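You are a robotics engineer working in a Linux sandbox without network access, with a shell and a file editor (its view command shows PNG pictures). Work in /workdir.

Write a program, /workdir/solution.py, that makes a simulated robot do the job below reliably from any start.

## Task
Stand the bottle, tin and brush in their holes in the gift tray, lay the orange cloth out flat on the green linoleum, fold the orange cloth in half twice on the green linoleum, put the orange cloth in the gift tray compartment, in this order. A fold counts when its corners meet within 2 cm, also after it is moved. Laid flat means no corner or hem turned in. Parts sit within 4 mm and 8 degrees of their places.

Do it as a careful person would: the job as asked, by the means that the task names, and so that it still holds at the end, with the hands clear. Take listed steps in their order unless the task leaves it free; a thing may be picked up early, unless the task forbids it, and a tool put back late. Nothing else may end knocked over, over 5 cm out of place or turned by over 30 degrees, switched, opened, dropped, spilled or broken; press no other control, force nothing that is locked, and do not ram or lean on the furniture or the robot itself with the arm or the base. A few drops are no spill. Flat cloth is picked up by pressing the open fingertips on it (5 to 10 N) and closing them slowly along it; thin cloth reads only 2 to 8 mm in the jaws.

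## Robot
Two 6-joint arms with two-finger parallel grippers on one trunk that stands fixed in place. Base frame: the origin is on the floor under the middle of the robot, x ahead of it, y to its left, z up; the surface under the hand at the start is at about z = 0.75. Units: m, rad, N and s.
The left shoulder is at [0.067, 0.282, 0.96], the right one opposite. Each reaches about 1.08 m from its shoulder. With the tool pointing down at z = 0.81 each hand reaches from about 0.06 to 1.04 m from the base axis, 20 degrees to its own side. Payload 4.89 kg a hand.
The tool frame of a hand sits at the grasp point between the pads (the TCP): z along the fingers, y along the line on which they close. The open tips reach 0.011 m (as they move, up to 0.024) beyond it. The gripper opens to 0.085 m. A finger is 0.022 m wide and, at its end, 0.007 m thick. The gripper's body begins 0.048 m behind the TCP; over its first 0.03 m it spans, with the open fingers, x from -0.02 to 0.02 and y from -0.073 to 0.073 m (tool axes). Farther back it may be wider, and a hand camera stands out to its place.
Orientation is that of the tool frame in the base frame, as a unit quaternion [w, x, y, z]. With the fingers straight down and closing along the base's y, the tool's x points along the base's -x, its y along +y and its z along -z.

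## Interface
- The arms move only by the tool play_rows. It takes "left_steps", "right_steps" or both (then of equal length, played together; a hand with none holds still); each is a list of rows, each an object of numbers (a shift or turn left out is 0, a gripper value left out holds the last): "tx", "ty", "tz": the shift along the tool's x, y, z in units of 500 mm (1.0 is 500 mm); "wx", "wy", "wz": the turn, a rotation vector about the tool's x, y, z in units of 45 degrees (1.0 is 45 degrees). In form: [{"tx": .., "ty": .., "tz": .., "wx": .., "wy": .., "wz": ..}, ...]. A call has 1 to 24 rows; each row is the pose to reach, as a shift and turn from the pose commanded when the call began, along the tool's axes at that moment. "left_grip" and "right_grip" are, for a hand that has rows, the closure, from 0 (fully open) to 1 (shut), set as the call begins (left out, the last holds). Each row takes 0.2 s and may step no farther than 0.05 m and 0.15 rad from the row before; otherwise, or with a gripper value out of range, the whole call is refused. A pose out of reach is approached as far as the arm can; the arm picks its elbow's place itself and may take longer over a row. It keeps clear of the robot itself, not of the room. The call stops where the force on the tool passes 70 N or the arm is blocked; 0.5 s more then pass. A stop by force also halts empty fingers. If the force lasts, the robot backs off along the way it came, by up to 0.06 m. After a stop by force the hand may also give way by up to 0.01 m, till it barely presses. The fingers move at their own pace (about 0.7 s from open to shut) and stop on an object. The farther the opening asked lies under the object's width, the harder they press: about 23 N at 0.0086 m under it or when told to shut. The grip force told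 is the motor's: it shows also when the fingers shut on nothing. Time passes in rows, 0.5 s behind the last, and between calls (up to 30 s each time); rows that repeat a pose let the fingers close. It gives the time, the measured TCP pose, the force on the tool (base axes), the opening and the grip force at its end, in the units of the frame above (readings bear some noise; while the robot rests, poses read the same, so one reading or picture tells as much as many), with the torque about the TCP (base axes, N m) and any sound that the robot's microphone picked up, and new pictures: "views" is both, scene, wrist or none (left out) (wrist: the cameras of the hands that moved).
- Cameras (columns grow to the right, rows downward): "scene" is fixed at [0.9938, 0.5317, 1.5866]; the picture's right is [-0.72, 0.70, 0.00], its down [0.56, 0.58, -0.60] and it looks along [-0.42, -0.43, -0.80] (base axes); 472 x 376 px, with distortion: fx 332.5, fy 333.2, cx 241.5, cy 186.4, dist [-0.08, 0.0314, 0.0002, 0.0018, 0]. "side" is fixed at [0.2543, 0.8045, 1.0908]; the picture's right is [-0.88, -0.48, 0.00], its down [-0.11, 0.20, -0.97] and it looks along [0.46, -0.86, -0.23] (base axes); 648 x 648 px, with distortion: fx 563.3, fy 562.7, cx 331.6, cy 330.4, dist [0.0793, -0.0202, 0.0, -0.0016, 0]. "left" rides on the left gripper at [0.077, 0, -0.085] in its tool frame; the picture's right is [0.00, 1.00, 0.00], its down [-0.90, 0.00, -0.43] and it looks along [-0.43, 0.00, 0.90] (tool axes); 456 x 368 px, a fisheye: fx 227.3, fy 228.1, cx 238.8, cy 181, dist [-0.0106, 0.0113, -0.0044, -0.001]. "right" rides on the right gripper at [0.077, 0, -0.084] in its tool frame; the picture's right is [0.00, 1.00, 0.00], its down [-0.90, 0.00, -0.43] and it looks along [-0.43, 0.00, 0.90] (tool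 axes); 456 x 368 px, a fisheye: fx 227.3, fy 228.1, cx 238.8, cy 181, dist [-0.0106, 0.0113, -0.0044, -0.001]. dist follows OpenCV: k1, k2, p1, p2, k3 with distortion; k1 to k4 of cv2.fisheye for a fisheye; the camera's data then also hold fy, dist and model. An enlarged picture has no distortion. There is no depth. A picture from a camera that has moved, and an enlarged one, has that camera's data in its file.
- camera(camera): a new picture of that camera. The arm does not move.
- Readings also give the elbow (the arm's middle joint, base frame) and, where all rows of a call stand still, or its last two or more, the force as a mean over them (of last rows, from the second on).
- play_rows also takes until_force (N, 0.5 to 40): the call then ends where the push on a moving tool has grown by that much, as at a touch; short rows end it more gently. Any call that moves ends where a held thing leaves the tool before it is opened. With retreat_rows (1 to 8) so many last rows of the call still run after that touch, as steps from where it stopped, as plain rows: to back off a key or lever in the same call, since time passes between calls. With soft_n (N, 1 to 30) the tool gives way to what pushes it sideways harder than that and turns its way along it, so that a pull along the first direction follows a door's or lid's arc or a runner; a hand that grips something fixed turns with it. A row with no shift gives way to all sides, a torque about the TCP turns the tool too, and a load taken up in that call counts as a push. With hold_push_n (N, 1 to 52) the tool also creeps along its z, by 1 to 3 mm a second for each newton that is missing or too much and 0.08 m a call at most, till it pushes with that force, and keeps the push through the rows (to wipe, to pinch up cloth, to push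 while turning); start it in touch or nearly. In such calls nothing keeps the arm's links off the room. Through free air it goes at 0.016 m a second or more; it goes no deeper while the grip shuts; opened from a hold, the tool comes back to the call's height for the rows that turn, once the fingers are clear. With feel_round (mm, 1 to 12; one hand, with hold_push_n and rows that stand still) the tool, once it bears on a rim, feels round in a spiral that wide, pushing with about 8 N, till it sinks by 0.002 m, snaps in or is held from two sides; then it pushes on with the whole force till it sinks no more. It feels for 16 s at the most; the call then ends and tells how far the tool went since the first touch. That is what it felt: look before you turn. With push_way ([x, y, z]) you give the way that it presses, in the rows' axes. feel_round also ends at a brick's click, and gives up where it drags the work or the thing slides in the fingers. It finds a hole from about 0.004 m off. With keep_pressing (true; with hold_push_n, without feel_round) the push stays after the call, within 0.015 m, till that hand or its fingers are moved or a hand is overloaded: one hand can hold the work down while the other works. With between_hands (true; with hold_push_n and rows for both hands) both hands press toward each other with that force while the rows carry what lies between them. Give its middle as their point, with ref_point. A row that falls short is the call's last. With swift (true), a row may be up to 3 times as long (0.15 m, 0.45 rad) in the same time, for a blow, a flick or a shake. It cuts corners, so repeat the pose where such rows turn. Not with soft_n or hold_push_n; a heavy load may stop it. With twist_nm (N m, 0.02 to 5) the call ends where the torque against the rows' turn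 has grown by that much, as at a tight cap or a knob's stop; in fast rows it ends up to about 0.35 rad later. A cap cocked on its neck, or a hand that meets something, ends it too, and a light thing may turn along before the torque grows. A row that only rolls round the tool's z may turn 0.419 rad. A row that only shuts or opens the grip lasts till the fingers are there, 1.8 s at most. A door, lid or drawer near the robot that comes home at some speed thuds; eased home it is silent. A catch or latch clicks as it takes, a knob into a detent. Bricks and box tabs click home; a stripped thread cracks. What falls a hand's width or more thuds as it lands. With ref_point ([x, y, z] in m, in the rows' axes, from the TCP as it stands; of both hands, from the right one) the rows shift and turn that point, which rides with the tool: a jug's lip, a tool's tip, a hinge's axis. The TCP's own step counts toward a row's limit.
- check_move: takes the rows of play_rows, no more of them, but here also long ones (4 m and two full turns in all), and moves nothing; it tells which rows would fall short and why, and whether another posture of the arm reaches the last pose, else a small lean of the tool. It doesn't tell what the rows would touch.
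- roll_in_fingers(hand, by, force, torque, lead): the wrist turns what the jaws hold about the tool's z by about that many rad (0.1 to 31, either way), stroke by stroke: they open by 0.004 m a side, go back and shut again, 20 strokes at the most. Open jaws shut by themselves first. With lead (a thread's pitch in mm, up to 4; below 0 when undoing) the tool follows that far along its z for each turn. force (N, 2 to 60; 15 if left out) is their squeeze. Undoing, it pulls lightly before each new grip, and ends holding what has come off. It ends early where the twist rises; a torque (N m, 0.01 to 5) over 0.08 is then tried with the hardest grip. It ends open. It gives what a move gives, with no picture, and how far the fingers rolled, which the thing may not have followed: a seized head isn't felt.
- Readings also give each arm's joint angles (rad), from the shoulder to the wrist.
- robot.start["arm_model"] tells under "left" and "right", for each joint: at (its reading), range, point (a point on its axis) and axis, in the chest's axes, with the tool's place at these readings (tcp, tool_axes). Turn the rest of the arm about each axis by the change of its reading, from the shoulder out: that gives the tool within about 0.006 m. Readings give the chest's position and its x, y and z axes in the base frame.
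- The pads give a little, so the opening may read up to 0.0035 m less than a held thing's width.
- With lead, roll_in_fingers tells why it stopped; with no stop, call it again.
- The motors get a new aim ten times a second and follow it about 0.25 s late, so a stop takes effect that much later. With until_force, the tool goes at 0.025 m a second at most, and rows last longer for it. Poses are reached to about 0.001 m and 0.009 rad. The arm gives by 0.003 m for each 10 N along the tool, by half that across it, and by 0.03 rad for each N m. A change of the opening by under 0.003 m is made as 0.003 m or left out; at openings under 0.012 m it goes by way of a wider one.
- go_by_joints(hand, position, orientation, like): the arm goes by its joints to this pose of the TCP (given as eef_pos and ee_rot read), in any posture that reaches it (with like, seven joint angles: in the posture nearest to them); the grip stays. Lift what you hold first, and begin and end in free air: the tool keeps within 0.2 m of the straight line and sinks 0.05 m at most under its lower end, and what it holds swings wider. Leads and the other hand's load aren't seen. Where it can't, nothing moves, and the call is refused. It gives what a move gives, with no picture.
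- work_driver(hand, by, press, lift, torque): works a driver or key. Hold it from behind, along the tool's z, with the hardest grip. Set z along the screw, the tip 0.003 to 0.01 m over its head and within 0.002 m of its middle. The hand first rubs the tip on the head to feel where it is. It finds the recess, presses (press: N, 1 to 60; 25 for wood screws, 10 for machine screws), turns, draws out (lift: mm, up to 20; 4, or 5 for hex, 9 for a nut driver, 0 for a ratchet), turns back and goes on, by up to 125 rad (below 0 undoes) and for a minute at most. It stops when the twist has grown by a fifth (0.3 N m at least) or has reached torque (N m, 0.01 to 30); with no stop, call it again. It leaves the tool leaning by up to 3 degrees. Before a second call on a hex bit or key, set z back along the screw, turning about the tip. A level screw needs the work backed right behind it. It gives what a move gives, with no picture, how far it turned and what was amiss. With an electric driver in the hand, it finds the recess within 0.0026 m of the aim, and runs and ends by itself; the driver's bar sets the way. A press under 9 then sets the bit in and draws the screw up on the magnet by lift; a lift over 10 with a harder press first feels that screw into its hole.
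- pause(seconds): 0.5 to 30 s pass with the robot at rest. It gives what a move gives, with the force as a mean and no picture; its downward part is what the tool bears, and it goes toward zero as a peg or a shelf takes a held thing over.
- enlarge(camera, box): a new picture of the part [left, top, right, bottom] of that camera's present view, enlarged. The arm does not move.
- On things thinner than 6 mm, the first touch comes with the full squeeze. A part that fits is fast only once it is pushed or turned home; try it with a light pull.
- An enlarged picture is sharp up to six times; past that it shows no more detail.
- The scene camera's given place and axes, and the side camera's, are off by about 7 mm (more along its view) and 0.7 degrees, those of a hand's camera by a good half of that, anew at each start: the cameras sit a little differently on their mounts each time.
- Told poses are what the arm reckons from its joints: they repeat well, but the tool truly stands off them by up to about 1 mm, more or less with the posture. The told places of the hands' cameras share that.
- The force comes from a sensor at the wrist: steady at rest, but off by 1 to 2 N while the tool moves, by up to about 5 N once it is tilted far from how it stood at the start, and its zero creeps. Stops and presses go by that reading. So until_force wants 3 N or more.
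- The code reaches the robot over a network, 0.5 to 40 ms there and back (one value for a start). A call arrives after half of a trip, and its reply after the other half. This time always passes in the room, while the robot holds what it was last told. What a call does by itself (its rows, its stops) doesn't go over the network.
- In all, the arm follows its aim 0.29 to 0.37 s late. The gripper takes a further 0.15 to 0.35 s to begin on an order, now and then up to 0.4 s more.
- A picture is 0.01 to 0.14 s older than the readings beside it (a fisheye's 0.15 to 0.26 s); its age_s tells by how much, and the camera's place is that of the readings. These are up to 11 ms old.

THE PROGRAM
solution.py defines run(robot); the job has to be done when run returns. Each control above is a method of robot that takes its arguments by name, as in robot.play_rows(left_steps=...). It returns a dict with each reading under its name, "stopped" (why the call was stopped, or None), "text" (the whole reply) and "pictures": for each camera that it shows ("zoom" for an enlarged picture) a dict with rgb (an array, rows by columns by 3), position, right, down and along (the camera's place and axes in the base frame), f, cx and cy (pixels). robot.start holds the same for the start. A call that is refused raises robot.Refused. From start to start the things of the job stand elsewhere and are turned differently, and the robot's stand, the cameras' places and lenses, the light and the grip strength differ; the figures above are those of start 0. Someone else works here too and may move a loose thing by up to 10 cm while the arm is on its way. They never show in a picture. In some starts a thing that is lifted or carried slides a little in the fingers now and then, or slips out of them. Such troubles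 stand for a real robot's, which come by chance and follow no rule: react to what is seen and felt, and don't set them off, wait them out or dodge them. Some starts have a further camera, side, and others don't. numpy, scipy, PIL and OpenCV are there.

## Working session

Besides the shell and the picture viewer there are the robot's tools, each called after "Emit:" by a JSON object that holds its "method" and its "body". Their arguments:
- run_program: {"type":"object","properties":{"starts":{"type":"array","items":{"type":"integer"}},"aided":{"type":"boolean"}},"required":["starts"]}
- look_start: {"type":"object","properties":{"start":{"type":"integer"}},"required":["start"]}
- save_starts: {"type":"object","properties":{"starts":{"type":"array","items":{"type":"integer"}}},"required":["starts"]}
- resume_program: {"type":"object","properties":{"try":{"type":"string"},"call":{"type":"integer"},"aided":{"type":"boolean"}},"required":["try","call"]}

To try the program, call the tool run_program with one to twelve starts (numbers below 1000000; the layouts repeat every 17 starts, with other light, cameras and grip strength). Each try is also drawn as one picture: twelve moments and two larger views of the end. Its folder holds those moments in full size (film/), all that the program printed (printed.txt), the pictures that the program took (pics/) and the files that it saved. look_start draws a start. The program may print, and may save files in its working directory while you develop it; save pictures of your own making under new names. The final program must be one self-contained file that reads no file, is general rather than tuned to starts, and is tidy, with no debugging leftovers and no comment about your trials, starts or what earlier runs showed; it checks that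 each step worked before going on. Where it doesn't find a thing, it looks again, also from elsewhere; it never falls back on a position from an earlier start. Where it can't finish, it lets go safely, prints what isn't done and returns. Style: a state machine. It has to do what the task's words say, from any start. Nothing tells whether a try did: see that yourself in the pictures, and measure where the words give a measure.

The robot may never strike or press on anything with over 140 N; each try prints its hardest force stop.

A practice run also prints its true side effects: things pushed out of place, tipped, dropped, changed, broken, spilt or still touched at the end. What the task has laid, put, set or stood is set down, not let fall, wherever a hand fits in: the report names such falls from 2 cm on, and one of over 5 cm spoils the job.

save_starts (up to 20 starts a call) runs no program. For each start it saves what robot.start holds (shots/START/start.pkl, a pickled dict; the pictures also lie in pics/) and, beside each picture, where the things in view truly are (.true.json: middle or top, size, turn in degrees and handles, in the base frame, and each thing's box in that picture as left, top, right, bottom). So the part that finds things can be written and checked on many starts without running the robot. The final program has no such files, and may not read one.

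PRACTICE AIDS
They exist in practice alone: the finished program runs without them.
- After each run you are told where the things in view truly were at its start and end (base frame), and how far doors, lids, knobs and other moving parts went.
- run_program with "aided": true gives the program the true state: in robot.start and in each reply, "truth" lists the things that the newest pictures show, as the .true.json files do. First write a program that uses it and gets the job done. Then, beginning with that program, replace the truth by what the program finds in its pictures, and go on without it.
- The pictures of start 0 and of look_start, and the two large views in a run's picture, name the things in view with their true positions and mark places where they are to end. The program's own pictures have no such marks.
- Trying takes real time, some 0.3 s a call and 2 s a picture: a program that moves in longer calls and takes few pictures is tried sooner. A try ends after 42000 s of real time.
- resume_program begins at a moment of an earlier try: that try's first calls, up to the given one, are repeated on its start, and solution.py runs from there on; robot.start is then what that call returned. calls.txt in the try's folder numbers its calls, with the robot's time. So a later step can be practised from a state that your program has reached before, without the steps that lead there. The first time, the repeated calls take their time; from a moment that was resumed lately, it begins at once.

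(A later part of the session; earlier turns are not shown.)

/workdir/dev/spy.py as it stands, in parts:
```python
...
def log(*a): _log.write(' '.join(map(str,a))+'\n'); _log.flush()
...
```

Emit:
{"method": "run_program", "body": {"starts": [51,52,53,54,55,56,57,58,59,60,61,62], "aided": true}}

```text
start 51: the program ran to its end; ended at 647 s after 466 calls; force stops 0; side effects: none; picture: runs/026_start51/film.png
truly, at the start (base frame, m): oak gift tray middle [0.809, -0.081, 0.765], turned -56.0 degrees; oil bottle middle [0.768, -0.329, 0.794], turned 12.0 degrees; beeswax tin middle [0.582, -0.21, 0.765], turned -164.0 degrees; wax brush middle [0.636, -0.4, 0.77], turned -16.0 degrees; orange cloth middle [0.762, 0.362, 0.767], its own corners [[0.705, 0.289, 0.751], [0.757, 0.349, 0.751], [0.776, 0.478, 0.751], [0.785, 0.302, 0.76]], 21% lying open; green linoleum top [0.74, 0.12, 0.75], turned -90.0 degrees; gift tray compartment top [0.836, -0.062, 0.755], turned -56.0 degrees; walnut finial middle [0.72, -0.48, 0.993], turned -90.0 degrees; chair spindle middle [0.72, -0.51, 0.904], turned -90.0 degrees; crest rail middle [0.72, -0.54, 0.968], turned -90.0 degrees
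truly, at the end (base frame, m): oak gift tray middle [0.866, -0.15, 0.765], turned -55.0 degrees; oil bottle middle [0.743, -0.148, 0.802], turned 11.0 degrees; beeswax tin middle [0.582, -0.21, 0.765], turned -164.0 degrees; wax brush middle [0.636, -0.4, 0.77], turned -16.0 degrees; orange cloth middle [0.699, 0.21, 0.766], its own corners [[0.746, 0.223, 0.751], [0.647, 0.222, 0.751], [0.646, 0.284, 0.751], [0.721, 0.142, 0.751]], 30% lying open; green linoleum top [0.74, 0.12, 0.75], turned -90.0 degrees; gift tray compartment top [0.894, -0.131, 0.755], turned -55.0 degrees; walnut finial middle [0.72, -0.48, 0.993], turned -90.0 degrees; chair spindle middle [0.72, -0.51, 0.904], turned -90.0 degrees; crest rail middle [0.72, -0.54, 0.968], turned -90.0 degrees; chair spindle middle [0.72, -0.54, 0.904], turned -90.0 degrees; doll chair middle [0.67, -0.54, 0.871], turned -90.0 degrees
ot to be seen. !the tin is not to be seen. !the tin is not to be seen. !the tin is not to be seen. !the tin is not to be seen. !the tin is not to be seen. !LIMIT stand_parts !the cloth is not in the fingers. !the folded cloth has not slid as a whole. !the cloth is not in the fingers. !LIMIT lay_flat lo0.30 top44 z(1,1,1,1) pair(85,85) all(161,161)

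start 52: the program ran to its end; ended at 612 s after 408 calls; force stops 0; side effects: none; picture: runs/026_start52/film.png
truly, at the start (base frame, m): oak gift tray middle [0.767, -0.159, 0.765], turned -3.0 degrees; oil bottle middle [0.589, -0.364, 0.794], turned -98.0 degrees; beeswax tin middle [0.754, -0.367, 0.765], turned 166.0 degrees; wax brush middle [0.61, -0.243, 0.77], turned -64.0 degrees; orange cloth middle [0.75, 0.291, 0.766], its own corners [[0.67, 0.237, 0.751], [0.732, 0.286, 0.751], [0.799, 0.399, 0.751], [0.763, 0.216, 0.776]], 22% lying open; green linoleum top [0.74, 0.02, 0.75], turned -90.0 degrees; gift tray compartment top [0.769, -0.126, 0.755], turned -3.0 degrees; walnut finial middle [0.72, -0.58, 0.993], turned -90.0 degrees; chair spindle middle [0.72, -0.61, 0.904], turned -90.0 degrees; crest rail middle [0.72, -0.64, 0.968], turned -90.0 degrees; chair spindle middle [0.72, -0.64, 0.904], turned -90.0 degrees; chair spindle middle [0.72, -0.67, 0.904], turned -90.0 degrees; doll chair middle [0.67, -0.64, 0.871], turned -90.0 degrees; walnut finial middle [0.72, -0.7, 0.993], turned -90.0 degrees; scrap tray middle [0.91, -0.47, 0.765], turned -90.0 degrees
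truly, at the end (base frame, m): oak gift tray middle [0.671, -0.273, 0.765], turned -3.0 degrees; oil bottle middle [0.595, -0.37, 0.802], turned -98.0 degrees; beeswax tin middle [0.656, -0.373, 0.783], turned 166.0 degrees; wax brush middle [0.73, -0.378, 0.782], turned -3.0 degrees; orange cloth middle [0.628, 0.027, 0.758], its own corners [[0.585, 0.161, 0.755], [0.583, 0.047, 0.772], [0.737, -0.111, 0.764], [0.735, 0.136, 0.751]], 54% lying open; green linoleum top [0.74, 0.02, 0.75], turned -90.0 degrees; gift tray compartment top [0.673, -0.24, 0.755], turned -3.0 degrees; walnut finial middle [0.72, -0.58, 0.993], turned -90.0 degrees; chair spindle middle [0.72, -0.61, 0.904], turned -90.0 degrees; crest rail middle [0.72, -0.64, 0.968], turned -90.0 degrees; chair spindle middle [0.72, -0.64, 0.904], turned -90.0 degrees; doll chair middle [0.67, -0.64, 0.871], turned -90.0 degrees
!the cloth is not in the fingers. !the cloth is not in the fingers. !the cloth is not in the fingers. !LIMIT lay_flat lo0.54 top41 z(5,22,14,1) pair(221,221) all(312,312)

start 53: the program ran to its end; ended at 310 s after 238 calls; force stops 0; side effects: none; picture: runs/026_start53/film.png
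truly, at the start (base frame, m): oak gift tray middle [0.832, -0.234, 0.765], turned -84.0 degrees; oil bottle middle [0.76, -0.416, 0.794], turned -124.0 degrees; beeswax tin middle [0.637, -0.14, 0.765], turned -164.0 degrees; wax brush middle [0.633, -0.312, 0.77], turned 40.0 degrees; orange cloth middle [0.782, 0.41, 0.768], its own corners [[0.669, 0.375, 0.77], [0.775, 0.418, 0.751], [0.792, 0.506, 0.751], [0.742, 0.344, 0.776]], 25% lying open; green linoleum top [0.79, 0.07, 0.75], turned -90.0 degrees; gift tray compartment top [0.865, -0.23, 0.755], turned -84.0 degrees; walnut finial middle [0.77, -0.65, 0.993], turned -90.0 degrees; crest rail middle [0.77, -0.59, 0.968], turned -90.0 degrees; doll chair middle [0.72, -0.59, 0.871], turned -90.0 degrees; walnut finial middle [0.77, -0.53, 0.993], turned -90.0 degrees; chair spindle middle [0.77, -0.62, 0.904], turned -90.0 degrees; chair spindle middle [0.77, -0.59, 0.904], turned -90.0 degrees; chair spindle middle [0.77, -0.56, 0.904], turned -90.0 degrees
truly, at the end (base frame, m): oak gift tray middle [0.832, -0.234, 0.765], turned -84.0 degrees; oil bottle middle [0.724, -0.175, 0.802], turned -124.0 degrees; beeswax tin middle [0.637, -0.14, 0.765], turned -164.0 degrees; wax brush middle [0.633, -0.312, 0.77], turned 40.0 degrees; orange cloth middle [0.771, 0.107, 0.755], its own corners [[0.83, 0.173, 0.751], [0.848, 0.169, 0.755], [0.843, 0.172, 0.76], [0.832, 0.161, 0.751]], 26% lying open; green linoleum top [0.79, 0.07, 0.75], turned -90.0 degrees; gift tray compartment top [0.865, -0.23, 0.755], turned -84.0 degrees; walnut finial middle [0.77, -0.53, 0.993], turned -90.0 degrees; chair spindle middle [0.77, -0.56, 0.904], turned -90.0 degrees; crest rail middle [0.77, -0.59, 0.968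], turned -90.0 degrees; chair spindle middle [0.77, -0.59, 0.904], turned -90.0 degrees; doll chair middle [0.72, -0.59, 0.871], turned -90.0 degrees
fingers. !the left hand fell short of its place. !the left hand fell short of its place. !the left hand fell short of its place. !the left hand fell short of its place. !the left hand fell short of its place. !the left hand fell short of its place. !ompartment, putting the tray back and checking it. lo0.26 top20 z(1,5,10,1) pair(12,12) all(19,18)

start 54: the program ran to its end; ended at 711 s after 476 calls; force stops 0; side effects: none; picture: runs/026_start54/film.png
truly, at the start (base frame, m): oak gift tray middle [0.831, -0.155, 0.765], turned 76.0 degrees; oil bottle middle [0.584, -0.274, 0.794], turned -34.0 degrees; beeswax tin middle [0.6, -0.101, 0.765], turned -102.0 degrees; wax brush middle [0.573, -0.195, 0.77], turned 106.0 degrees; orange cloth middle [0.765, 0.367, 0.769], its own corners [[0.683, 0.302, 0.751], [0.753, 0.35, 0.751], [0.79, 0.477, 0.751], [0.797, 0.303, 0.751]], 22% lying open; green linoleum top [0.74, 0.12, 0.75], turned -90.0 degrees; gift tray compartment top [0.799, -0.147, 0.755], turned 76.0 degrees; walnut finial middle [0.72, -0.48, 0.993], turned -90.0 degrees; chair spindle middle [0.72, -0.51, 0.904], turned -90.0 degrees; crest rail middle [0.72, -0.54, 0.968], turned -90.0 degrees; chair spindle middle [0.72, -0.54, 0.904], turned -90.0 degrees; doll chair middle [0.67, -0.54, 0.871], turned -90.0 degrees; chair spindle middle [0.72, -0.57, 0.904], turned -90.0 degrees; walnut finial middle [0.72, -0.6, 0.993], turned -90.0 degrees; scrap tray middle [0.91, -0.37, 0.765], turned -90.0 degrees
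truly, at the end (base frame, m): oak gift tray middle [0.774, -0.162, 0.765], turned 74.0 degrees; oil bottle middle [0.853, -0.257, 0.802], turned 21.0 degrees; beeswax tin middle [0.87, -0.196, 0.783], turned -72.0 degrees; wax brush middle [0.89, -0.126, 0.782], turned -106.0 degrees; orange cloth middle [0.711, 0.15, 0.756], its own corners [[0.787, 0.212, 0.758], [0.772, 0.222, 0.759], [0.764, 0.212, 0.751], [0.762, 0.195, 0.752]], 30% lying open; green linoleum top [0.74, 0.12, 0.75], turned -90.0 degrees; gift tray compartment top [0.742, -0.153, 0.755], turned 74.0 degrees; walnut finial middle [0.72, -0.48, 0.993], turned -90.0 degrees; chair spindle middle [0.72, -0.51, 0.904], turned -90.0 degrees; crest rail middle [0.72, -0.54, 0.968], turned -90.0 degrees; chair spindle middle [0.72, -0.54, 0.904], turned -90.0 degrees; doll chair middle [0.67, -0.54, 0.871], turned -90.0 degrees
!LIMIT lay_flat lo0.30 top22 z(8,9,1,2) pair(18,18) all(31,30)

start 55: the program ran to its end; ended at 571 s after 376 calls; force stops 0; side effects: none; picture: runs/026_start55/film.png
truly, at the start (base frame, m): oak gift tray middle [0.875, -0.195, 0.765], turned -82.0 degrees; oil bottle middle [0.646, -0.472, 0.794], turned 147.0 degrees; beeswax tin middle [0.652, -0.235, 0.765], turned -131.0 degrees; wax brush middle [0.773, -0.46, 0.77], turned -114.0 degrees; orange cloth middle [0.759, 0.273, 0.769], its own corners [[0.672, 0.238, 0.751], [0.761, 0.247, 0.751], [0.842, 0.361, 0.751], [0.748, 0.206, 0.78]], 21% lying open; green linoleum top [0.74, 0.02, 0.75], turned -90.0 degrees; gift tray compartment top [0.907, -0.191, 0.755], turned -82.0 degrees; walnut finial middle [0.72, -0.58, 0.993], turned -90.0 degrees; chair spindle middle [0.72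, -0.61, 0.904], turned -90.0 degrees; crest rail middle [0.72, -0.64, 0.968], turned -90.0 degrees; chair spindle middle [0.72, -0.64, 0.904], turned -90.0 degrees; doll chair middle [0.67, -0.64, 0.871], turned -90.0 degrees; chair spindle middle [0.72, -0.67, 0.904], turned -90.0 degrees; walnut finial middle [0.72, -0.7, 0.993], turned -90.0 degrees; scrap tray middle [0.91, -0.47, 0.765], turned -90.0 degrees
truly, at the end (base frame, m): oak gift tray middle [0.871, -0.258, 0.765], turned -85.0 degrees; oil bottle middle [0.764, -0.197, 0.802], turned 149.0 degrees; beeswax tin middle [0.77, -0.258, 0.783], turned -63.0 degrees; wax brush middle [0.777, -0.331, 0.782], turned -85.0 degrees; orange cloth middle [0.706, 0.032, 0.76], its own corners [[0.582, 0.149, 0.755], [0.717, 0.118, 0.765], [0.714, -0.11, 0.768], [0.728, -0.034, 0.758]], 34% lying open; green linoleum top [0.74, 0.02, 0.75], turned -90.0 degrees; gift tray compartment top [0.904, -0.255, 0.755], turned -85.0 degrees; walnut finial middle [0.72, -0.58, 0.993], turned -90.0 degrees; chair spindle middle [0.72, -0.61, 0.904], turned -90.0 degrees; crest rail middle [0.72, -0.64, 0.968], turned -90.0 degrees; chair spindle middle [0.72, -0.64, 0.904], turned -90.0 degrees; doll chair middle [0.67, -0.64, 0.871], turned -90.0 degrees
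!the tray is no longer where it was. !LIMIT lay_flat lo0.34 top44 z(5,15,18,8) pair(139,139) all(291,291)

start 56: the program ran to its end; ended at 447 s after 321 calls; force stops 0; side effects: none; picture: runs/026_start56/film.png
truly, at the start (base frame, m): oak gift tray middle [0.792, -0.07, 0.765], turned 11.0 degrees; oil bottle middle [0.594, -0.118, 0.794], turned 136.0 degrees; beeswax tin middle [0.584, -0.269, 0.765], turned 3.0 degrees; wax brush middle [0.712, -0.302, 0.77], turned -20.0 degrees; orange cloth middle [0.79, 0.388, 0.766], its own corners [[0.717, 0.331, 0.751], [0.774, 0.371, 0.751], [0.842, 0.497, 0.751], [0.842, 0.312, 0.751]], 28% lying open; green linoleum top [0.74, 0.12, 0.75], turned -90.0 degrees; gift tray compartment top [0.786, -0.038, 0.755], turned 11.0 degrees; walnut finial middle [0.72, -0.48, 0.993], turned -90.0 degrees; chair spindle middle [0.72, -0.51, 0.904], turned -90.0 degrees; crest rail middle [0.72, -0.54, 0.968], turned -90.0 degrees; chair spindle middle [0.72, -0.54, 0.904], turned -90.0 degrees; doll chair middle [0.67, -0.54, 0.871], turned -90.0 degrees; chair spindle middle [0.72, -0.57, 0.904], turned -90.0 degrees; walnut finial middle [0.72, -0.6, 0.993], turned -90.0 degrees
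truly, at the end (base frame, m): oak gift tray middle [0.702, -0.174, 0.765], turned 12.0 degrees; oil bottle middle [0.654, -0.287, 0.802], turned 141.0 degrees; beeswax tin middle [0.713, -0.274, 0.783], turned 3.0 degrees; wax brush middle [0.786, -0.258, 0.782], turned 12.0 degrees; orange cloth middle [0.691, 0.118, 0.753], its own corners [[0.504, 0.156, 0.759], [0.725, 0.306, 0.758], [0.879, 0.079, 0.752], [0.649, -0.047, 0.782]], 96% lying open; green linoleum top [0.74, 0.12, 0.75], turned -90.0 degrees; gift tray compartment top [0.695, -0.141, 0.755], turned 12.0 degrees; walnut finial middle [0.72, -0.48, 0.993], turned -90.0 degrees; chair spindle middle [0.72, -0.51, 0.904], turned -90.0 degrees; crest rail middle [0.72, -0.54, 0.968], turned -90.0 degrees; chair spindle middle [0.72, -0.54, 0.904], turned -90.0 degrees; doll chair middle [0.67, -0.54, 0.871], turned -90.0 degrees
!the brush has been moved. !there is no room to pinch the cloth. !there is no room to pinch the cloth. !there is no room to pinch the cloth. !LIMIT lay_flat lo0.96 top32 z(9,8,2,32) pair(267,267) all(383,383)

start 57: the program ran to its end; ended at 541 s after 376 calls; force stops 0; side effects: none; picture: runs/026_start57/film.png
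truly, at the start (base frame, m): oak gift tray middle [0.881, -0.116, 0.765], turned -87.0 degrees; oil bottle middle [0.622, -0.321, 0.794], turned -168.0 degrees; beeswax tin middle [0.667, -0.159, 0.765], turned 9.0 degrees; wax brush middle [0.598, -0.24, 0.77], turned 80.0 degrees; orange cloth middle [0.73, 0.358, 0.766], its own corners [[0.649, 0.317, 0.751], [0.72, 0.345, 0.751], [0.816, 0.448, 0.751], [0.727, 0.291, 0.765]], 22% lying open; green linoleum top [0.74, 0.12, 0.75], turned -90.0 degrees; gift tray compartment top [0.914, -0.114, 0.755], turned -87.0 degrees; walnut finial middle [0.72, -0.48, 0.993], turned -90.0 degrees; chair spindle middle [0.72, -0.51, 0.904], turned -90.0 degrees; crest rail middle [0.72, -0.54, 0.968], turned -90.0 degrees; chair spindle middle [0.72, -0.54, 0.904], turned -90.0 degrees; doll chair middle [0.67, -0.54, 0.871], turned -90.0 degrees; walnut finial middle [0.72, -0.6, 0.993], turned -90.0 degrees
truly, at the end (base frame, m): oak gift tray middle [0.858, -0.161, 0.765], turned -86.0 degrees; oil bottle middle [0.754, -0.098, 0.802], turned -136.0 degrees; beeswax tin middle [0.758, -0.159, 0.783], turned 76.0 degrees; wax brush middle [0.761, -0.233, 0.782], turned -87.0 degrees; orange cloth middle [0.658, 0.164, 0.753], its own corners [[0.517, 0.037, 0.749], [0.546, 0.28, 0.758], [0.791, 0.3, 0.751], [0.759, 0.048, 0.751]], 91% lying open; green linoleum top [0.74, 0.12, 0.75], turned -90.0 degrees; gift tray compartment top [0.891, -0.159, 0.755], turned -86.0 degrees; walnut finial middle [0.72, -0.48, 0.993], turned -90.0 degrees; chair spindle middle [0.72, -0.51, 0.904], turned -90.0 degrees; crest rail middle [0.72, -0.54, 0.968], turned -90.0 degrees; chair spindle middle [0.72, -0.54, 0.904],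 turned -90.0 degrees; doll chair middle [0.67, -0.54, 0.871], turned -90.0 degrees
!there is no room to pinch the cloth. !there is no room to pinch the cloth. !there is no room to pinch the cloth. !the cloth is not in the fingers. !LIMIT lay_flat lo0.91 top14 z(-1,8,1,1) pair(246,246) all(380,380)

start 58: the program ran to its end; ended at 560 s after 377 calls; force stops 0; side effects: none; picture: runs/026_start58/film.png
truly, at the start (base frame, m): oak gift tray middle [0.848, -0.09, 0.765], turned -27.0 degrees; oil bottle middle [0.595, -0.316, 0.794], turned -176.0 degrees; beeswax tin middle [0.641, -0.081, 0.765], turned -88.0 degrees; wax brush middle [0.591, -0.161, 0.77], turned 24.0 degrees; orange cloth middle [0.714, 0.407, 0.765], its own corners [[0.634, 0.353, 0.751], [0.7, 0.383, 0.751], [0.766, 0.515, 0.751], [0.757, 0.328, 0.751]], 29% lying open; green linoleum top [0.74, 0.12, 0.75], turned -90.0 degrees; gift tray compartment top [0.863, -0.061, 0.755], turned -27.0 degrees; walnut finial middle [0.72, -0.48, 0.993], turned -90.0 degrees; chair spindle middle [0.72, -0.51, 0.904], turned -90.0 degrees; crest rail middle [0.72, -0.54, 0.968], turned -90.0 degrees; chair spindle middle [0.72, -0.54, 0.904], turned -90.0 degrees; doll chair middle [0.67, -0.54, 0.871], turned -90.0 degrees; chair spindle middle [0.72, -0.57, 0.904], turned -90.0 degrees; walnut finial middle [0.72, -0.6, 0.993], turned -90.0 degrees; scrap tray middle [0.91, -0.37, 0.765], turned -90.0 degrees
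truly, at the end (base frame, m): oak gift tray middle [0.732, -0.191, 0.765], turned -25.0 degrees; oil bottle middle [0.627, -0.253, 0.802], turned -172.0 degrees; beeswax tin middle [0.683, -0.278, 0.783], turned -84.0 degrees; wax brush middle [0.749, -0.309, 0.782], turned -25.0 degrees; orange cloth middle [0.684, 0.218, 0.77], its own corners [[0.757, 0.251, 0.762], [0.709, 0.175, 0.751], [0.724, 0.161, 0.754], [0.72, 0.22, 0.798]], 20% lying open; green linoleum top [0.74, 0.12, 0.75], turned -90.0 degrees; gift tray compartment top [0.747, -0.161, 0.755], turned -25.0 degrees; walnut finial middle [0.72, -0.48, 0.993], turned -90.0 degrees; chair spindle middle [0.72, -0.51, 0.904], turned -90.0 degrees; crest rail middle [0.72, -0.54, 0.968], turned -90.0 degrees; chair spindle middle [0.72, -0.54, 0.904], turned -90.0 degrees; doll chair middle [0.67, -0.54, 0.871], turned -90.0 degrees
!the tin has been moved. !the cloth is not in the fingers. !LIMIT lay_flat lo0.20 top53 z(12,1,4,48) pair(60,48) all(96,96)

start 59: the program ran to its end; ended at 356 s after 238 calls; force stops 0; side effects: none; picture: runs/026_start59/film.png
truly, at the start (base frame, m): oak gift tray middle [0.888, -0.154, 0.765], turned -15.0 degrees; oil bottle middle [0.643, -0.45, 0.794], turned -145.0 degrees; beeswax tin middle [0.671, -0.2, 0.765], turned -76.0 degrees; wax brush middle [0.644, -0.341, 0.77], turned -110.0 degrees; orange cloth middle [0.776, 0.315, 0.77], its own corners [[0.716, 0.225, 0.751], [0.781, 0.307, 0.751], [0.761, 0.418, 0.751], [0.783, 0.26, 0.79]], 19% lying open; green linoleum top [0.74, 0.02, 0.75], turned -90.0 degrees; gift tray compartment top [0.897, -0.122, 0.755], turned -15.0 degrees; walnut finial middle [0.72, -0.58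, 0.993], turned -90.0 degrees; chair spindle middle [0.72, -0.61, 0.904], turned -90.0 degrees; crest rail middle [0.72, -0.64, 0.968], turned -90.0 degrees; chair spindle middle [0.72, -0.64, 0.904], turned -90.0 degrees; doll chair middle [0.67, -0.64, 0.871], turned -90.0 degrees; chair spindle middle [0.72, -0.67, 0.904], turned -90.0 degrees; walnut finial middle [0.72, -0.7, 0.993], turned -90.0 degrees; scrap tray middle [0.91, -0.47, 0.765], turned -90.0 degrees
truly, at the end (base frame, m): oak gift tray middle [0.89, -0.154, 0.765], turned -15.0 degrees; oil bottle middle [0.796, -0.234, 0.802], turned -145.0 degrees; beeswax tin middle [0.857, -0.25, 0.783], turned -75.0 degrees; wax brush middle [0.927, -0.269, 0.782], turned 165.0 degrees; orange cloth middle [0.898, -0.12, 0.76], its own corners [[0.854, -0.047, 0.756], [0.85, -0.044, 0.756], [0.847, -0.036, 0.764], [0.861, -0.042, 0.771]], 27% lying open; green linoleum top [0.74, 0.02, 0.75], turned -90.0 degrees; gift tray compartment top [0.899, -0.122, 0.755], turned -15.0 degrees; walnut finial middle [0.72, -0.58, 0.993], turned -90.0 degrees; chair spindle middle [0.72, -0.61, 0.904], turned -90.0 degrees; crest rail middle [0.72, -0.64, 0.968], turned -90.0 degrees; chair spindle middle [0.72, -0.64, 0.904], turned -90.0 degrees; doll chair middle [0.67, -0.64, 0.871], turned -90.0 degrees
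!inside True [0.136 0.139 0.136 0.14 ] True lo0.27 top22 z(6,6,14,21) pair(17,15) all(19,15)

start 60: the program ran to its end; ended at 462 s after 304 calls; force stops 0; side effects: none; picture: runs/026_start60/film.png
truly, at the start (base frame, m): oak gift tray middle [0.875, -0.2, 0.765], turned -110.0 degrees; oil bottle middle [0.61, -0.365, 0.794], turned -140.0 degrees; beeswax tin middle [0.619, -0.485, 0.765], turned 117.0 degrees; wax brush middle [0.662, -0.21, 0.77], turned 81.0 degrees; orange cloth middle [0.804, 0.293, 0.766], its own corners [[0.739, 0.235, 0.751], [0.8, 0.278, 0.751], [0.852, 0.399, 0.751], [0.827, 0.224, 0.751]], 27% lying open; green linoleum top [0.74, 0.02, 0.75], turned -90.0 degrees; gift tray compartment top [0.906, -0.211, 0.755], turned -110.0 degrees; walnut finial middle [0.72, -0.58, 0.993], turned -90.0 degrees; chair spindle middle [0.72, -0.61, 0.904], turned -90.0 degrees; crest rail middle [0.72, -0.64, 0.968], turned -90.0 degrees; chair spindle middle [0.72, -0.64, 0.904], turned -90.0 degrees; doll chair middle [0.67, -0.64, 0.871], turned -90.0 degrees; chair spindle middle [0.72, -0.67, 0.904], turned -90.0 degrees
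truly, at the end (base frame, m): oak gift tray middle [0.875, -0.2, 0.765], turned -110.0 degrees; oil bottle middle [0.805, -0.1, 0.802], turned -146.0 degrees; beeswax tin middle [0.784, -0.159, 0.783], turned -140.0 degrees; wax brush middle [0.758, -0.228, 0.782], turned -109.0 degrees; orange cloth middle [0.905, -0.211, 0.76], its own corners [[0.855, -0.135, 0.757], [0.877, -0.129, 0.765], [0.867, -0.126, 0.772], [0.858, -0.134, 0.758]], 26% lying open; green linoleum top [0.74, 0.02, 0.75], turned -90.0 degrees; gift tray compartment top [0.906, -0.211, 0.755], turned -110.0 degrees; walnut finial middle [0.72, -0.58, 0.993], turned -90.0 degrees; chair spindle middle [0.72, -0.61, 0.904], turned -90.0 degrees; crest rail middle [0.72, -0.64, 0.968], turned -90.0 degrees; chair spindle middle [0.72, -0.64, 0.904], turned -90.0 degrees; doll chair middle [0.67, -0.64, 0.871], turned -90.0 degrees
! tool; the commanded pose is now the measured one. !inside True [0.137 0.136 0.139 0.14 ] True lo0.26 top25 z(7,15,22,8) pair(13,10) all(24,23)

start 61: the program ran to its end; ended at 419 s after 304 calls; force stops 0; side effects: none; picture: runs/026_start61/film.png
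truly, at the start (base frame, m): oak gift tray middle [0.928, -0.272, 0.765], turned 85.0 degrees; oil bottle middle [0.668, -0.3, 0.794], turned 21.0 degrees; beeswax tin middle [0.588, -0.235, 0.765], turned 117.0 degrees; wax brush middle [0.592, -0.416, 0.77], turned -65.0 degrees; orange cloth middle [0.718, 0.369, 0.764], its own corners [[0.65, 0.311, 0.751], [0.703, 0.354, 0.751], [0.764, 0.477, 0.751], [0.757, 0.299, 0.751]], 28% lying open; green linoleum top [0.74, 0.02, 0.75], turned -90.0 degrees; gift tray compartment top [0.895, -0.269, 0.755], turned 85.0 degrees; walnut finial middle [0.72, -0.58, 0.993], turned -90.0 degrees; crest rail middle [0.72, -0.64, 0.968], turned -90.0 degrees; chair spindle middle [0.72, -0.61, 0.904], turned -90.0 degrees; chair spindle middle [0.72, -0.64, 0.904], turned -90.0 degrees; doll chair middle [0.67, -0.64, 0.871], turned -90.0 degrees; walnut finial middle [0.72, -0.7, 0.993], turned -90.0 degrees; chair spindle middle [0.72, -0.67, 0.904], turned -90.0 degrees
truly, at the end (base frame, m): oak gift tray middle [0.933, -0.271, 0.765], turned 85.0 degrees; oil bottle middle [1.025, -0.351, 0.802], turned -38.0 degrees; beeswax tin middle [1.031, -0.289, 0.783], turned -173.0 degrees; wax brush middle [0.663, -0.374, 0.764], turned -47.0 degrees; orange cloth middle [0.899, -0.267, 0.759], its own corners [[0.838, -0.21, 0.756], [0.852, -0.192, 0.758], [0.84, -0.189, 0.758], [0.834, -0.205, 0.757]], 26% lying open; green linoleum top [0.74, 0.02, 0.75], turned -90.0 degrees; gift tray compartment top [0.9, -0.268, 0.755], turned 85.0 degrees; walnut finial middle [0.72, -0.58, 0.993], turned -90.0 degrees; chair spindle middle [0.72, -0.61, 0.904], turned -90.0 degrees; crest rail middle [0.72, -0.64, 0.968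], turned -90.0 degrees; chair spindle middle [0.72, -0.64, 0.904], turned -90.0 degrees; doll chair middle [0.67, -0.64, 0.871], turned -90.0 degrees
ded pose is now the measured one. !the brush does not show clearly. !the brush is not in the fingers. !the brush is not in the fingers. !the brush is not in the fingers. !the brush is not in the fingers. !the brush is not in the fingers. !LIMIT stand_parts !inside True [0.139 0.139 0.14  0.14 ] True lo0.26 top24 z(6,8,8,7) pair(12,12) all(23,23)

start 62: the program ran to its end; ended at 380 s after 302 calls; force stops 0; side effects: none; picture: runs/026_start62/film.png
truly, at the start (base frame, m): oak gift tray middle [0.821, -0.21, 0.765], turned 11.0 degrees; oil bottle middle [0.614, -0.441, 0.794], turned -101.0 degrees; beeswax tin middle [0.581, -0.224, 0.765], turned -125.0 degrees; wax brush middle [0.648, -0.333, 0.77], turned 178.0 degrees; orange cloth middle [0.68, 0.31, 0.766], its own corners [[0.617, 0.234, 0.751], [0.677, 0.29, 0.751], [0.69, 0.426, 0.751], [0.699, 0.245, 0.752]], 21% lying open; green linoleum top [0.74, 0.02, 0.75], turned -90.0 degrees; gift tray compartment top [0.814, -0.177, 0.755], turned 11.0 degrees; walnut finial middle [0.72, -0.58, 0.993], turned -90.0 degrees; chair spindle middle [0.72, -0.61, 0.904], turned -90.0 degrees; crest rail middle [0.72, -0.64, 0.968], turned -90.0 degrees; chair spindle middle [0.72, -0.64, 0.904], turned -90.0 degrees; doll chair middle [0.67, -0.64, 0.871], turned -90.0 degrees; scrap tray middle [0.91, -0.47, 0.765], turned -90.0 degrees; chair spindle middle [0.72, -0.67, 0.904], turned -90.0 degrees; walnut finial middle [0.72, -0.7, 0.993], turned -90.0 degrees
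truly, at the end (base frame, m): oak gift tray middle [0.822, -0.212, 0.765], turned 11.0 degrees; oil bottle middle [0.772, -0.326, 0.802], turned -101.0 degrees; beeswax tin middle [0.833, -0.313, 0.783], turned -125.0 degrees; wax brush middle [0.624, -0.425, 0.764], turned 153.0 degrees; orange cloth middle [0.813, -0.179, 0.759], its own corners [[0.74, -0.131, 0.756], [0.74, -0.125, 0.762], [0.734, -0.123, 0.76], [0.737, -0.131, 0.76]], 27% lying open; green linoleum top [0.74, 0.02, 0.75], turned -90.0 degrees; gift tray compartment top [0.816, -0.18, 0.755], turned 11.0 degrees; walnut finial middle [0.72, -0.58, 0.993], turned -90.0 degrees; chair spindle middle [0.72, -0.61, 0.904], turned -90.0 degrees; crest rail middle [0.72, -0.64, 0.968], turned -90.0 degrees; chair spindle middle [0.72, -0.64, 0.904], turned -90.0 degrees; doll chair middle [0.67, -0.64, 0.871], turned -90.0 degrees
e measured one. ! tool; the commanded pose is now the measured one. !the brush does not show clearly. !the brush does not show clearly. !the brush does not show clearly. !the brush does not show clearly. !the brush does not show clearly. !LIMIT stand_parts !inside True [0.136 0.14  0.135 0.141] True lo0.27 top21 z(6,12,10,10) pair(7,6) all(11,10)
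```

```bash
cd /workdir/runs; cat > /workdir/dev/cl.sh <<'E'
#!/bin/bash
# cl.sh RUN start: compact cloth log
awk '/^> lay_flat/{p=1} p' /workdir/runs/$1_start$2/log.txt | grep -E '^(V|N|!|>)' | grep -vE '^> (lay_flat|fold_once|fold_twice|_scoop_ends)' | sed -E 's/^> _?([a-z_]+).*(c[0-9]+) t[0-9]+/>\1 \2/; s/ pair\([0-9,]+\) all\([0-9]{3},[0-9]+\)//; s/Trouble with [^:]*: //' | awk '{ if ($0 ~ /^V/) printf "\n%s", $0; else printf " %s", $0 } END {print ""}'
E
chmod +x /workdir/dev/cl.sh; for s in 51 52 53 54; do echo "== $s $(grep VAR 026_start$s/log.txt)"; /workdir/dev/cl.sh 026 $s; done
```

```text
== 51 VAR heap 0 lead 0

V #86 lo0.21 top67 z(1,1,1,10) a0.201 s(77,196,82,221) c(2,22,13,12) b37  >glide c158
V #87 lo0.20 top64 z(1,1,1,6) a0.188 s(91,184,79,211) c(1,37,22,6) b30  >lay_roughly c165 N l(716,232) f0.9 (36, 2) w1.9 N r(727,51) f3.3 (39, 3) w2.3
V #90 lo0.95 top13 z(1,2,1,6) a0.923 s(271,271,273,248) c(3,0,6,5) b16 hid
V #91 lo0.95 top13 z(1,2,1,6) a0.925 s(270,272,269,262) c(7,1,6,4) b19  >glide c193
V #92 lo0.96 top13 z(1,2,1,7) a0.937 s(269,272,270,269) c(11,1,5,4) b11  >smooth c201
V #93 lo0.98 top11 z(1,2,3,5) a0.950 s(274,271,271,272) c(8,1,5,0) b21  >lay_by_hem c213 N l(824,258) f0.0 (6, 1) w0.0 r(836,13) f0.0 (26, 0) w1.9 ! the cloth is not in the fingers. #93 >let_go c219
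V #94 lo0.96 top11 z(4,3,2,6) a0.929 s(269,270,270,268) c(5,2,3,0) b18  >lay_by_hem c224 N l(825,252) f0.0 (21, 1) w2.7 r(831,8) f0.0 (36, 0) w2.3
V #96 lo0.98 top19 z(10,19,1,8) a0.951 s(273,275,274,271) c(0,2,1,11) b8  >smooth c240
V #97 lo0.99 top8 z(5,8,1,6) a0.961 s(274,274,274,275) c(1,0,2,1) b4  >fold c252 >glide c252
V #98 lo0.97 top9 z(-9,9,1,6) a0.942 s(265,273,271,276) c(6,0,2,0) b8  >glide c259
V #99 lo0.97 top9 z(-21,9,1,6) a0.928 s(259,274,271,276) c(7,1,2,0) b5 
V #101 lo0.53 top15 z(9,3,1,6) a0.508 s(147,286,135,280) c(2,11,2,1) b11  >fold c278 >glide c278
V #102 lo0.52 top15 z(6,3,1,5) a0.498 s(278,145,279,136) c(2,1,10,1) b8  >glide c285
V #103 lo0.52 top15 z(6,-4,-5,6) a0.496 s(276,144,277,136) c(2,0,11,3) b8 
V #105 lo0.28 top26 z(1,9,12,2) pair(26,25) all(33,33) a0.248 s(141,132,141,137) c(0,2,0,2) b5  >stow c303 >glide c303
V #106 lo0.29 top26 z(1,9,11,2) pair(26,25) all(34,34) a0.271 s(145,145,144,151) c(1,4,4,16) b13  ! the folded cloth has not slid as a whole. #106 >let_go c310 >stow c310
V #107 lo0.29 top26 z(1,9,11,2) pair(26,25) all(34,34) a0.263 s(140,145,140,150) c(1,2,3,15) b13  >lay_roughly c312 N l(635,267) f2.3 (102, 3) w2.3 N r(646,71) f1.1 (115, 0) w2.7
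V #109 lo0.40 top27 z(1,1,2,3) a0.372 s(129,255,111,218) c(24,5,15,22) b22  >lay_roughly c336 N l(627,225) f7.0 (76, 1) w2.3 N r(775,78) f0.5 (94, 3) w0.0 ! the cloth is not in the fingers. #109 >let_go c351
V #110 lo0.39 top43 z(1,3,3,7) a0.366 s(122,240,112,200) c(5,7,8,1) b27  >glide c356
V #111 lo0.44 top36 z(1,1,1,4) a0.414 s(135,254,122,237) c(17,6,13,3) b15  >lay_roughly c363 N l(723,181) f7.0 (35, 1) w2.7 N r(756,26) f3.7 (31, 3) w3.0
V #113 lo0.31 top48 z(1,16,1,4) a0.291 s(116,204,132,167) c(31,7,6,14) b29 hid
V #114 lo0.31 top48 z(1,16,1,4) a0.279 s(109,204,127,169) c(27,9,2,15) b27  >glide c389
V #115 lo0.31 top45 z(1,16,1,5) a0.283 s(88,207,135,198) c(18,14,5,19) b22  >lay_roughly c396 N l(747,258) f1.9 (36, 1) w2.7 N r(640,84) f3.6 (31, 0) w2.7
V #118 lo0.41 top34 z(1,21,2,1) a0.390 s(170,212,201,174) c(56,9,3,9) b52  >lay_roughly c422 N l(747,163) f0.2 (36, 2) w1.9 N r(620,30) f5.0 (34, 0) w4.2
V #120 lo0.25 top44 z(1,7,6,1) a0.238 s(79,229,100,254) c(5,8,11,3) b34  >glide c446
V #121 lo0.26 top42 z(1,9,3,1) a0.220 s(78,226,98,241) c(1,3,9,4) b30  >draw_out c453 N l(791,206) f1.5 (55, 1) w2.7 >let_go c461 ! LIMIT lay_flat #121
== 52 VAR heap 0 lead 0

V #43 lo0.22 top61 z(1,1,1,26) a0.206 s(85,200,80,233) c(6,24,19,16) b40  >glide c87
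V #44 lo0.21 top56 z(1,1,1,26) a0.199 s(86,194,80,219) c(1,31,14,12) b28  >lay_roughly c94 N l(743,124) f0.5 (36, 2) w1.6 N r(709,-51) f1.9 (37, 3) w2.9
V #47 lo0.90 top28 z(1,7,1,-10) a0.855 s(242,264,273,262) c(1,7,5,6) b29 hid
V #48 lo0.90 top28 z(1,7,1,-10) a0.855 s(244,264,271,262) c(1,7,4,5) b29  >glide c122
V #49 lo0.91 top27 z(1,7,2,1) a0.879 s(252,269,271,268) c(5,5,4,5) b29  >lay_by_hem c130 N l(847,148) f0.0 (13, 1) w0.0 r(814,-93) f0.0 (30, 0) w2.0 ! the cloth is not in the fingers. #49 >let_go c136
V #50 lo0.91 top26 z(6,5,2,1) a0.867 s(247,267,268,269) c(4,3,3,5) b27  >lay_by_hem c141 N l(843,148) f0.0 (31, 1) w1.6 r(808,-90) f0.0 (32, 0) w2.0
V #52 lo0.98 top13 z(1,1,1,1) a0.945 s(271,273,271,271) c(1,4,4,5) b5  >fold c157 >glide c157
V #53 lo0.97 top6 z(-20,-16,1,1) a0.915 s(266,272,258,273) c(11,5,4,6) b9  ! the cloth is not in the fingers. #53 >let_go c168
V #54 lo0.61 top25 z(17,12,1,1) a0.578 s(227,274,207,237) c(5,4,4,79) b67 hid
V #55 lo0.61 top25 z(17,12,1,1) a0.577 s(237,274,216,235) c(12,4,4,88) b74  >glide c177
V #56 lo0.61 top25 z(20,12,1,1) a0.577 s(238,274,216,235) c(12,4,3,90) b75 
V #57 lo0.61 top25 z(20,12,1,1) a0.577 s(238,274,216,236) c(12,4,3,90) b75  >lay_by_hem c187 N l(828,188) f0.0 (28, 2) w2.3 r(815,-60) f0.0 (28, 3) w2.3
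V #59 lo0.96 top15 z(14,13,13,15) a0.938 s(265,273,269,275) c(6,0,7,4) b7  >smooth c202
V #60 lo0.98 top12 z(8,7,12,12) a0.958 s(272,275,273,276) c(2,1,1,2) b3  >fold c215 >glide c215
V #61 lo0.97 top11 z(9,7,11,8) a0.942 s(270,272,270,275) c(1,1,0,2) b4  >glide c224
V #62 lo0.98 top10 z(9,7,7,3) a0.950 s(271,272,272,275) c(2,1,1,2) b4 
V #64 lo0.49 top15 z(6,1,4,4) a0.483 s(134,276,136,276) c(1,1,1,2) b5  >fold c244 >glide c244
V #65 lo0.50 top15 z(5,1,4,3) a0.489 s(276,136,276,137) c(2,0,1,2) b8  >glide c253
V #66 lo0.51 top15 z(5,-2,2,3) a0.489 s(275,137,274,138) c(2,1,2,1) b7 
V #68 lo0.28 top18 z(1,5,3,1) pair(11,11) all(24,24) a0.269 s(150,143,145,142) c(3,8,2,5) b6  >stow c273 >lay_roughly c273 N l(794,128) f0.7 (27, 3) w2.9 N r(739,-15) f7.0 (124, 2) w3.2
V #70 lo0.21 top57 z(4,6,18,4) a0.206 s(133,146,84,147) c(1,5,19,23) b18 hid
V #71 lo0.21 top57 z(4,6,18,4) a0.200 s(129,150,81,133) c(3,4,13,13) b20  >glide c299
V #72 lo0.23 top39 z(5,6,18,5) a0.216 s(135,154,83,139) c(2,3,7,16) b22  >lay_roughly c308 N l(633,126) f5.0 (36, 1) w3.6 N r(712,-30) f1.4 (35, 0) w3.6
V #74 lo0.33 top34 z(13,1,19,14) a0.316 s(131,198,101,209) c(12,6,23,1) b25 hid
V #75 lo0.33 top34 z(13,1,19,14) a0.317 s(124,201,101,213) c(12,6,23,5) b27  >glide c334
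V #76 lo0.34 top27 z(13,6,11,7) a0.329 s(132,202,99,217) c(11,3,22,5) b27  >draw_out c343 N l(769,-24) f0.6 (122, 0) w3.2 >let_go c351
V #77 lo0.29 top53 z(1,3,1,1) a0.292 s(126,219,82,224) c(21,25,14,2) b17  >lay_roughly c357 N l(742,196) f7.0 (69, 1) w2.3 N r(811,52) f3.8 (119, 1) w0.0 ! the cloth is not in the fingers. #77 >let_go c372
V #78 lo0.27 top52 z(1,5,1,1) a0.255 s(142,173,89,191) c(5,11,24,1) b27  >glide c377
V #79 lo0.36 top43 z(1,3,1,1) a0.342 s(155,214,113,201) c(10,14,5,34) b29  >lay_roughly c385 N l(673,189) f1.8 (53, 0) w2.3 N r(805,55) f3.5 (82, 1) w2.9 ! LIMIT lay_flat #80
== 53 VAR heap 1 lead 1

V #73 lo0.25 top43 z(20,1,1,26) a0.240 s(112,153,110,175) c(2,5,15,4) b26  >glide c128
V #74 lo0.25 top45 z(29,1,1,36) a0.243 s(119,148,111,175) c(6,5,13,1) b23  >lay_roughly c137 N l(807,178) f1.4 (46, 2) w3.2 N r(750,-9) f3.1 (62, 3) w2.0
V #76 lo0.75 top34 z(1,3,1,3) a0.723 s(231,241,240,225) c(3,3,25,5) b22  >lay_by_hem c161 N l(829,214) f0.0 (12, 1) w2.4 r(864,-21) f0.0 (17, 0) w0.0 ! the cloth is not in the fingers. #76 >let_go c167
V #77 lo0.73 top30 z(1,3,1,3) a0.722 s(228,255,230,229) c(7,6,11,2) b14  >lay_by_hem c172 N l(842,218) f0.0 (32, 1) w2.4 r(858,-25) f0.0 (31, 0) w2.4
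V #79 lo0.96 top15 z(15,14,2,5) a0.951 s(267,276,267,276) c(3,1,1,2) b5  >fold c188 >glide c188
V #80 lo0.94 top9 z(-14,-14,3,5) a0.914 s(261,273,260,278) c(6,2,2,8) b6 
V #82 lo0.51 top15 z(1,12,3,7) a0.492 s(135,281,137,281) c(0,4,0,3) b4  >fold c207 >glide c207
V #83 lo0.50 top15 z(1,9,1,7) a0.494 s(278,136,279,137) c(3,0,3,2) b6  >glide c215
V #84 lo0.51 top15 z(1,7,-2,7) a0.491 s(276,136,277,137) c(9,0,4,2) b7  ! the left hand fell short of its place. #85 >let_go c232 ! the left hand fell short of its place. #85 >let_go c233 ! the left hand fell short of its place. #85 >let_go c234 ! the left hand fell short of its place. #85 >let_go c235 ! the left hand fell short of its place. #85 >let_go c236 ! the left hand fell short of its place. #85 >let_go c237 ! Not done: the second fold, putting the cloth in the compartment, putting the tray back and checking it. #85
== 54 VAR heap 0 lead 0

V #53 lo0.22 top62 z(1,1,1,1) a0.252 s(94,191,114,212) c(7,30,19,13) b30  >glide c118
V #54 lo0.26 top48 z(1,1,1,1) a0.265 s(103,178,118,211) c(7,33,14,14) b29  >lay_roughly c125 N l(721,227) f0.6 (35, 2) w1.6 N r(710,49) f1.4 (36, 3) w2.4
V #57 lo0.86 top27 z(2,4,1,17) a0.831 s(227,252,275,256) c(9,3,6,6) b10 hid
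V #58 lo0.86 top27 z(2,4,1,17) a0.832 s(226,267,272,250) c(6,5,3,7) b12  >glide c153
V #59 lo0.95 top14 z(1,4,5,13) a0.938 s(255,285,272,267) c(14,1,4,3) b14  >glide c161
V #60 lo0.96 top13 z(1,4,5,13) a0.927 s(263,271,274,270) c(17,1,4,3) b12  >smooth c169
V #61 lo1.00 top16 z(1,3,6,16) a0.974 s(275,276,277,276) c(5,1,1,1) b4  >fold c181 >glide c181
V #62 lo0.99 top13 z(1,3,-7,13) a0.952 s(271,275,270,277) c(4,2,2,5) b4 
V #64 lo0.50 top14 z(1,1,2,1) a0.493 s(138,278,138,278) c(1,5,4,2) b4  >fold c200 >glide c200
V #65 lo0.51 top14 z(1,1,2,1) a0.498 s(278,140,277,140) c(2,0,6,4) b6  >glide c208
V #66 lo0.52 top14 z(1,-4,-3,1) a0.494 s(276,139,275,139) c(2,0,5,4) b6 
V #68 lo0.28 top22 z(1,4,3,1) pair(14,14) all(31,30) a0.274 s(151,147,145,142) c(3,13,1,6) b11  >stow c227 >lay_roughly c227 N l(792,230) f0.8 (5, 2) w2.4 N r(761,80) f5.0 (121, 1) w3.6
V #70 lo0.25 top56 z(1,1,3,3) a0.241 s(143,135,119,137) c(16,8,10,0) b19 hid
V #71 lo0.25 top56 z(1,1,3,3) a0.238 s(147,135,121,134) c(18,6,10,2) b15  >glide c253
V #72 lo0.26 top41 z(1,1,2,3) a0.243 s(147,136,120,135) c(15,6,10,1) b15  >lay_roughly c261 N l(695,184) f7.0 (58, 1) w2.0 N r(684,22) f3.5 (30, 3) w2.4
V #75 lo0.80 top38 z(1,-50,2,13) a0.750 s(263,235,193,250) c(9,9,11,16) b23 hid
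V #76 lo0.80 top38 z(1,-50,2,13) a0.756 s(263,236,192,252) c(9,8,11,14) b22  >glide c289
V #77 lo0.75 top37 z(1,16,4,13) a0.724 s(219,237,219,266) c(8,4,15,12) b13  >lay_roughly c297 N l(758,273) f5.0 (63, 0) w2.7 N r(804,91) f2.3 (37, 3) w2.4
V #79 lo0.61 top32 z(1,1,4,-19) a0.584 s(245,206,206,183) c(9,9,21,6) b28 hid
V #80 lo0.61 top32 z(1,1,4,-19) a0.589 s(249,199,213,182) c(10,8,21,9) b33  >glide c323
V #81 lo0.63 top25 z(22,1,4,1) a0.609 s(248,212,224,181) c(10,9,21,3) b26  >lay_roughly c331 N l(761,254) f2.8 (37, 1) w2.0 N r(792,12) f3.1 (37, 2) w2.0
V #83 lo0.86 top24 z(5,5,-17,14) a0.819 s(250,260,262,246) c(8,11,5,0) b16 hid
V #84 lo0.86 top24 z(5,5,-17,14) a0.819 s(255,264,257,245) c(11,10,5,1) b15  >glide c357
V #85 lo0.84 top27 z(8,5,13,11) a0.824 s(269,258,251,243) c(7,11,2,0) b15  >lay_by_hem c366 N l(822,266) f0.0 (25, 0) w2.4 r(815,31) f0.0 (24, 3) w2.7
V #87 lo0.95 top14 z(14,1,1,1) a0.938 s(272,274,264,271) c(10,7,17,2) b13  >smooth c381
V #88 lo0.98 top13 z(9,1,1,1) a0.955 s(274,274,271,275) c(3,4,17,0) b12  >lay_by_hem c393 N l(849,261) f0.0 (26, 1) w3.2 r(839,25) f0.0 (27, 2) w2.4
V #90 lo0.96 top16 z(1,16,12,12) a0.930 s(264,275,266,274) c(3,0,3,16) b11  >smooth c408
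V #91 lo0.97 top14 z(1,14,14,11) a0.946 s(271,274,272,274) c(2,1,2,3) b4  >fold c420 >glide c420
V #92 lo0.97 top13 z(1,13,6,10) a0.938 s(271,270,269,275) c(3,0,2,3) b4  >glide c428
V #93 lo0.97 top11 z(1,9,-3,11) a0.935 s(269,271,269,275) c(5,1,3,4) b4 
V #95 lo0.52 top15 z(1,1,1,7) a0.496 s(137,278,140,278) c(3,4,7,2) b6  >fold c448 >glide c448
V #96 lo0.52 top14 z(1,1,1,8) a0.498 s(277,139,276,141) c(2,2,5,5) b7  >glide c456
V #97 lo0.51 top15 z(-8,-13,1,8) a0.494 s(276,139,273,139) c(3,2,5,13) b9 
V #99 lo0.30 top22 z(8,9,1,2) pair(18,18) all(31,30) a0.289 s(151,150,148,151) c(5,9,11,6) b9  >stow c475 ! LIMIT lay_flat #99
```

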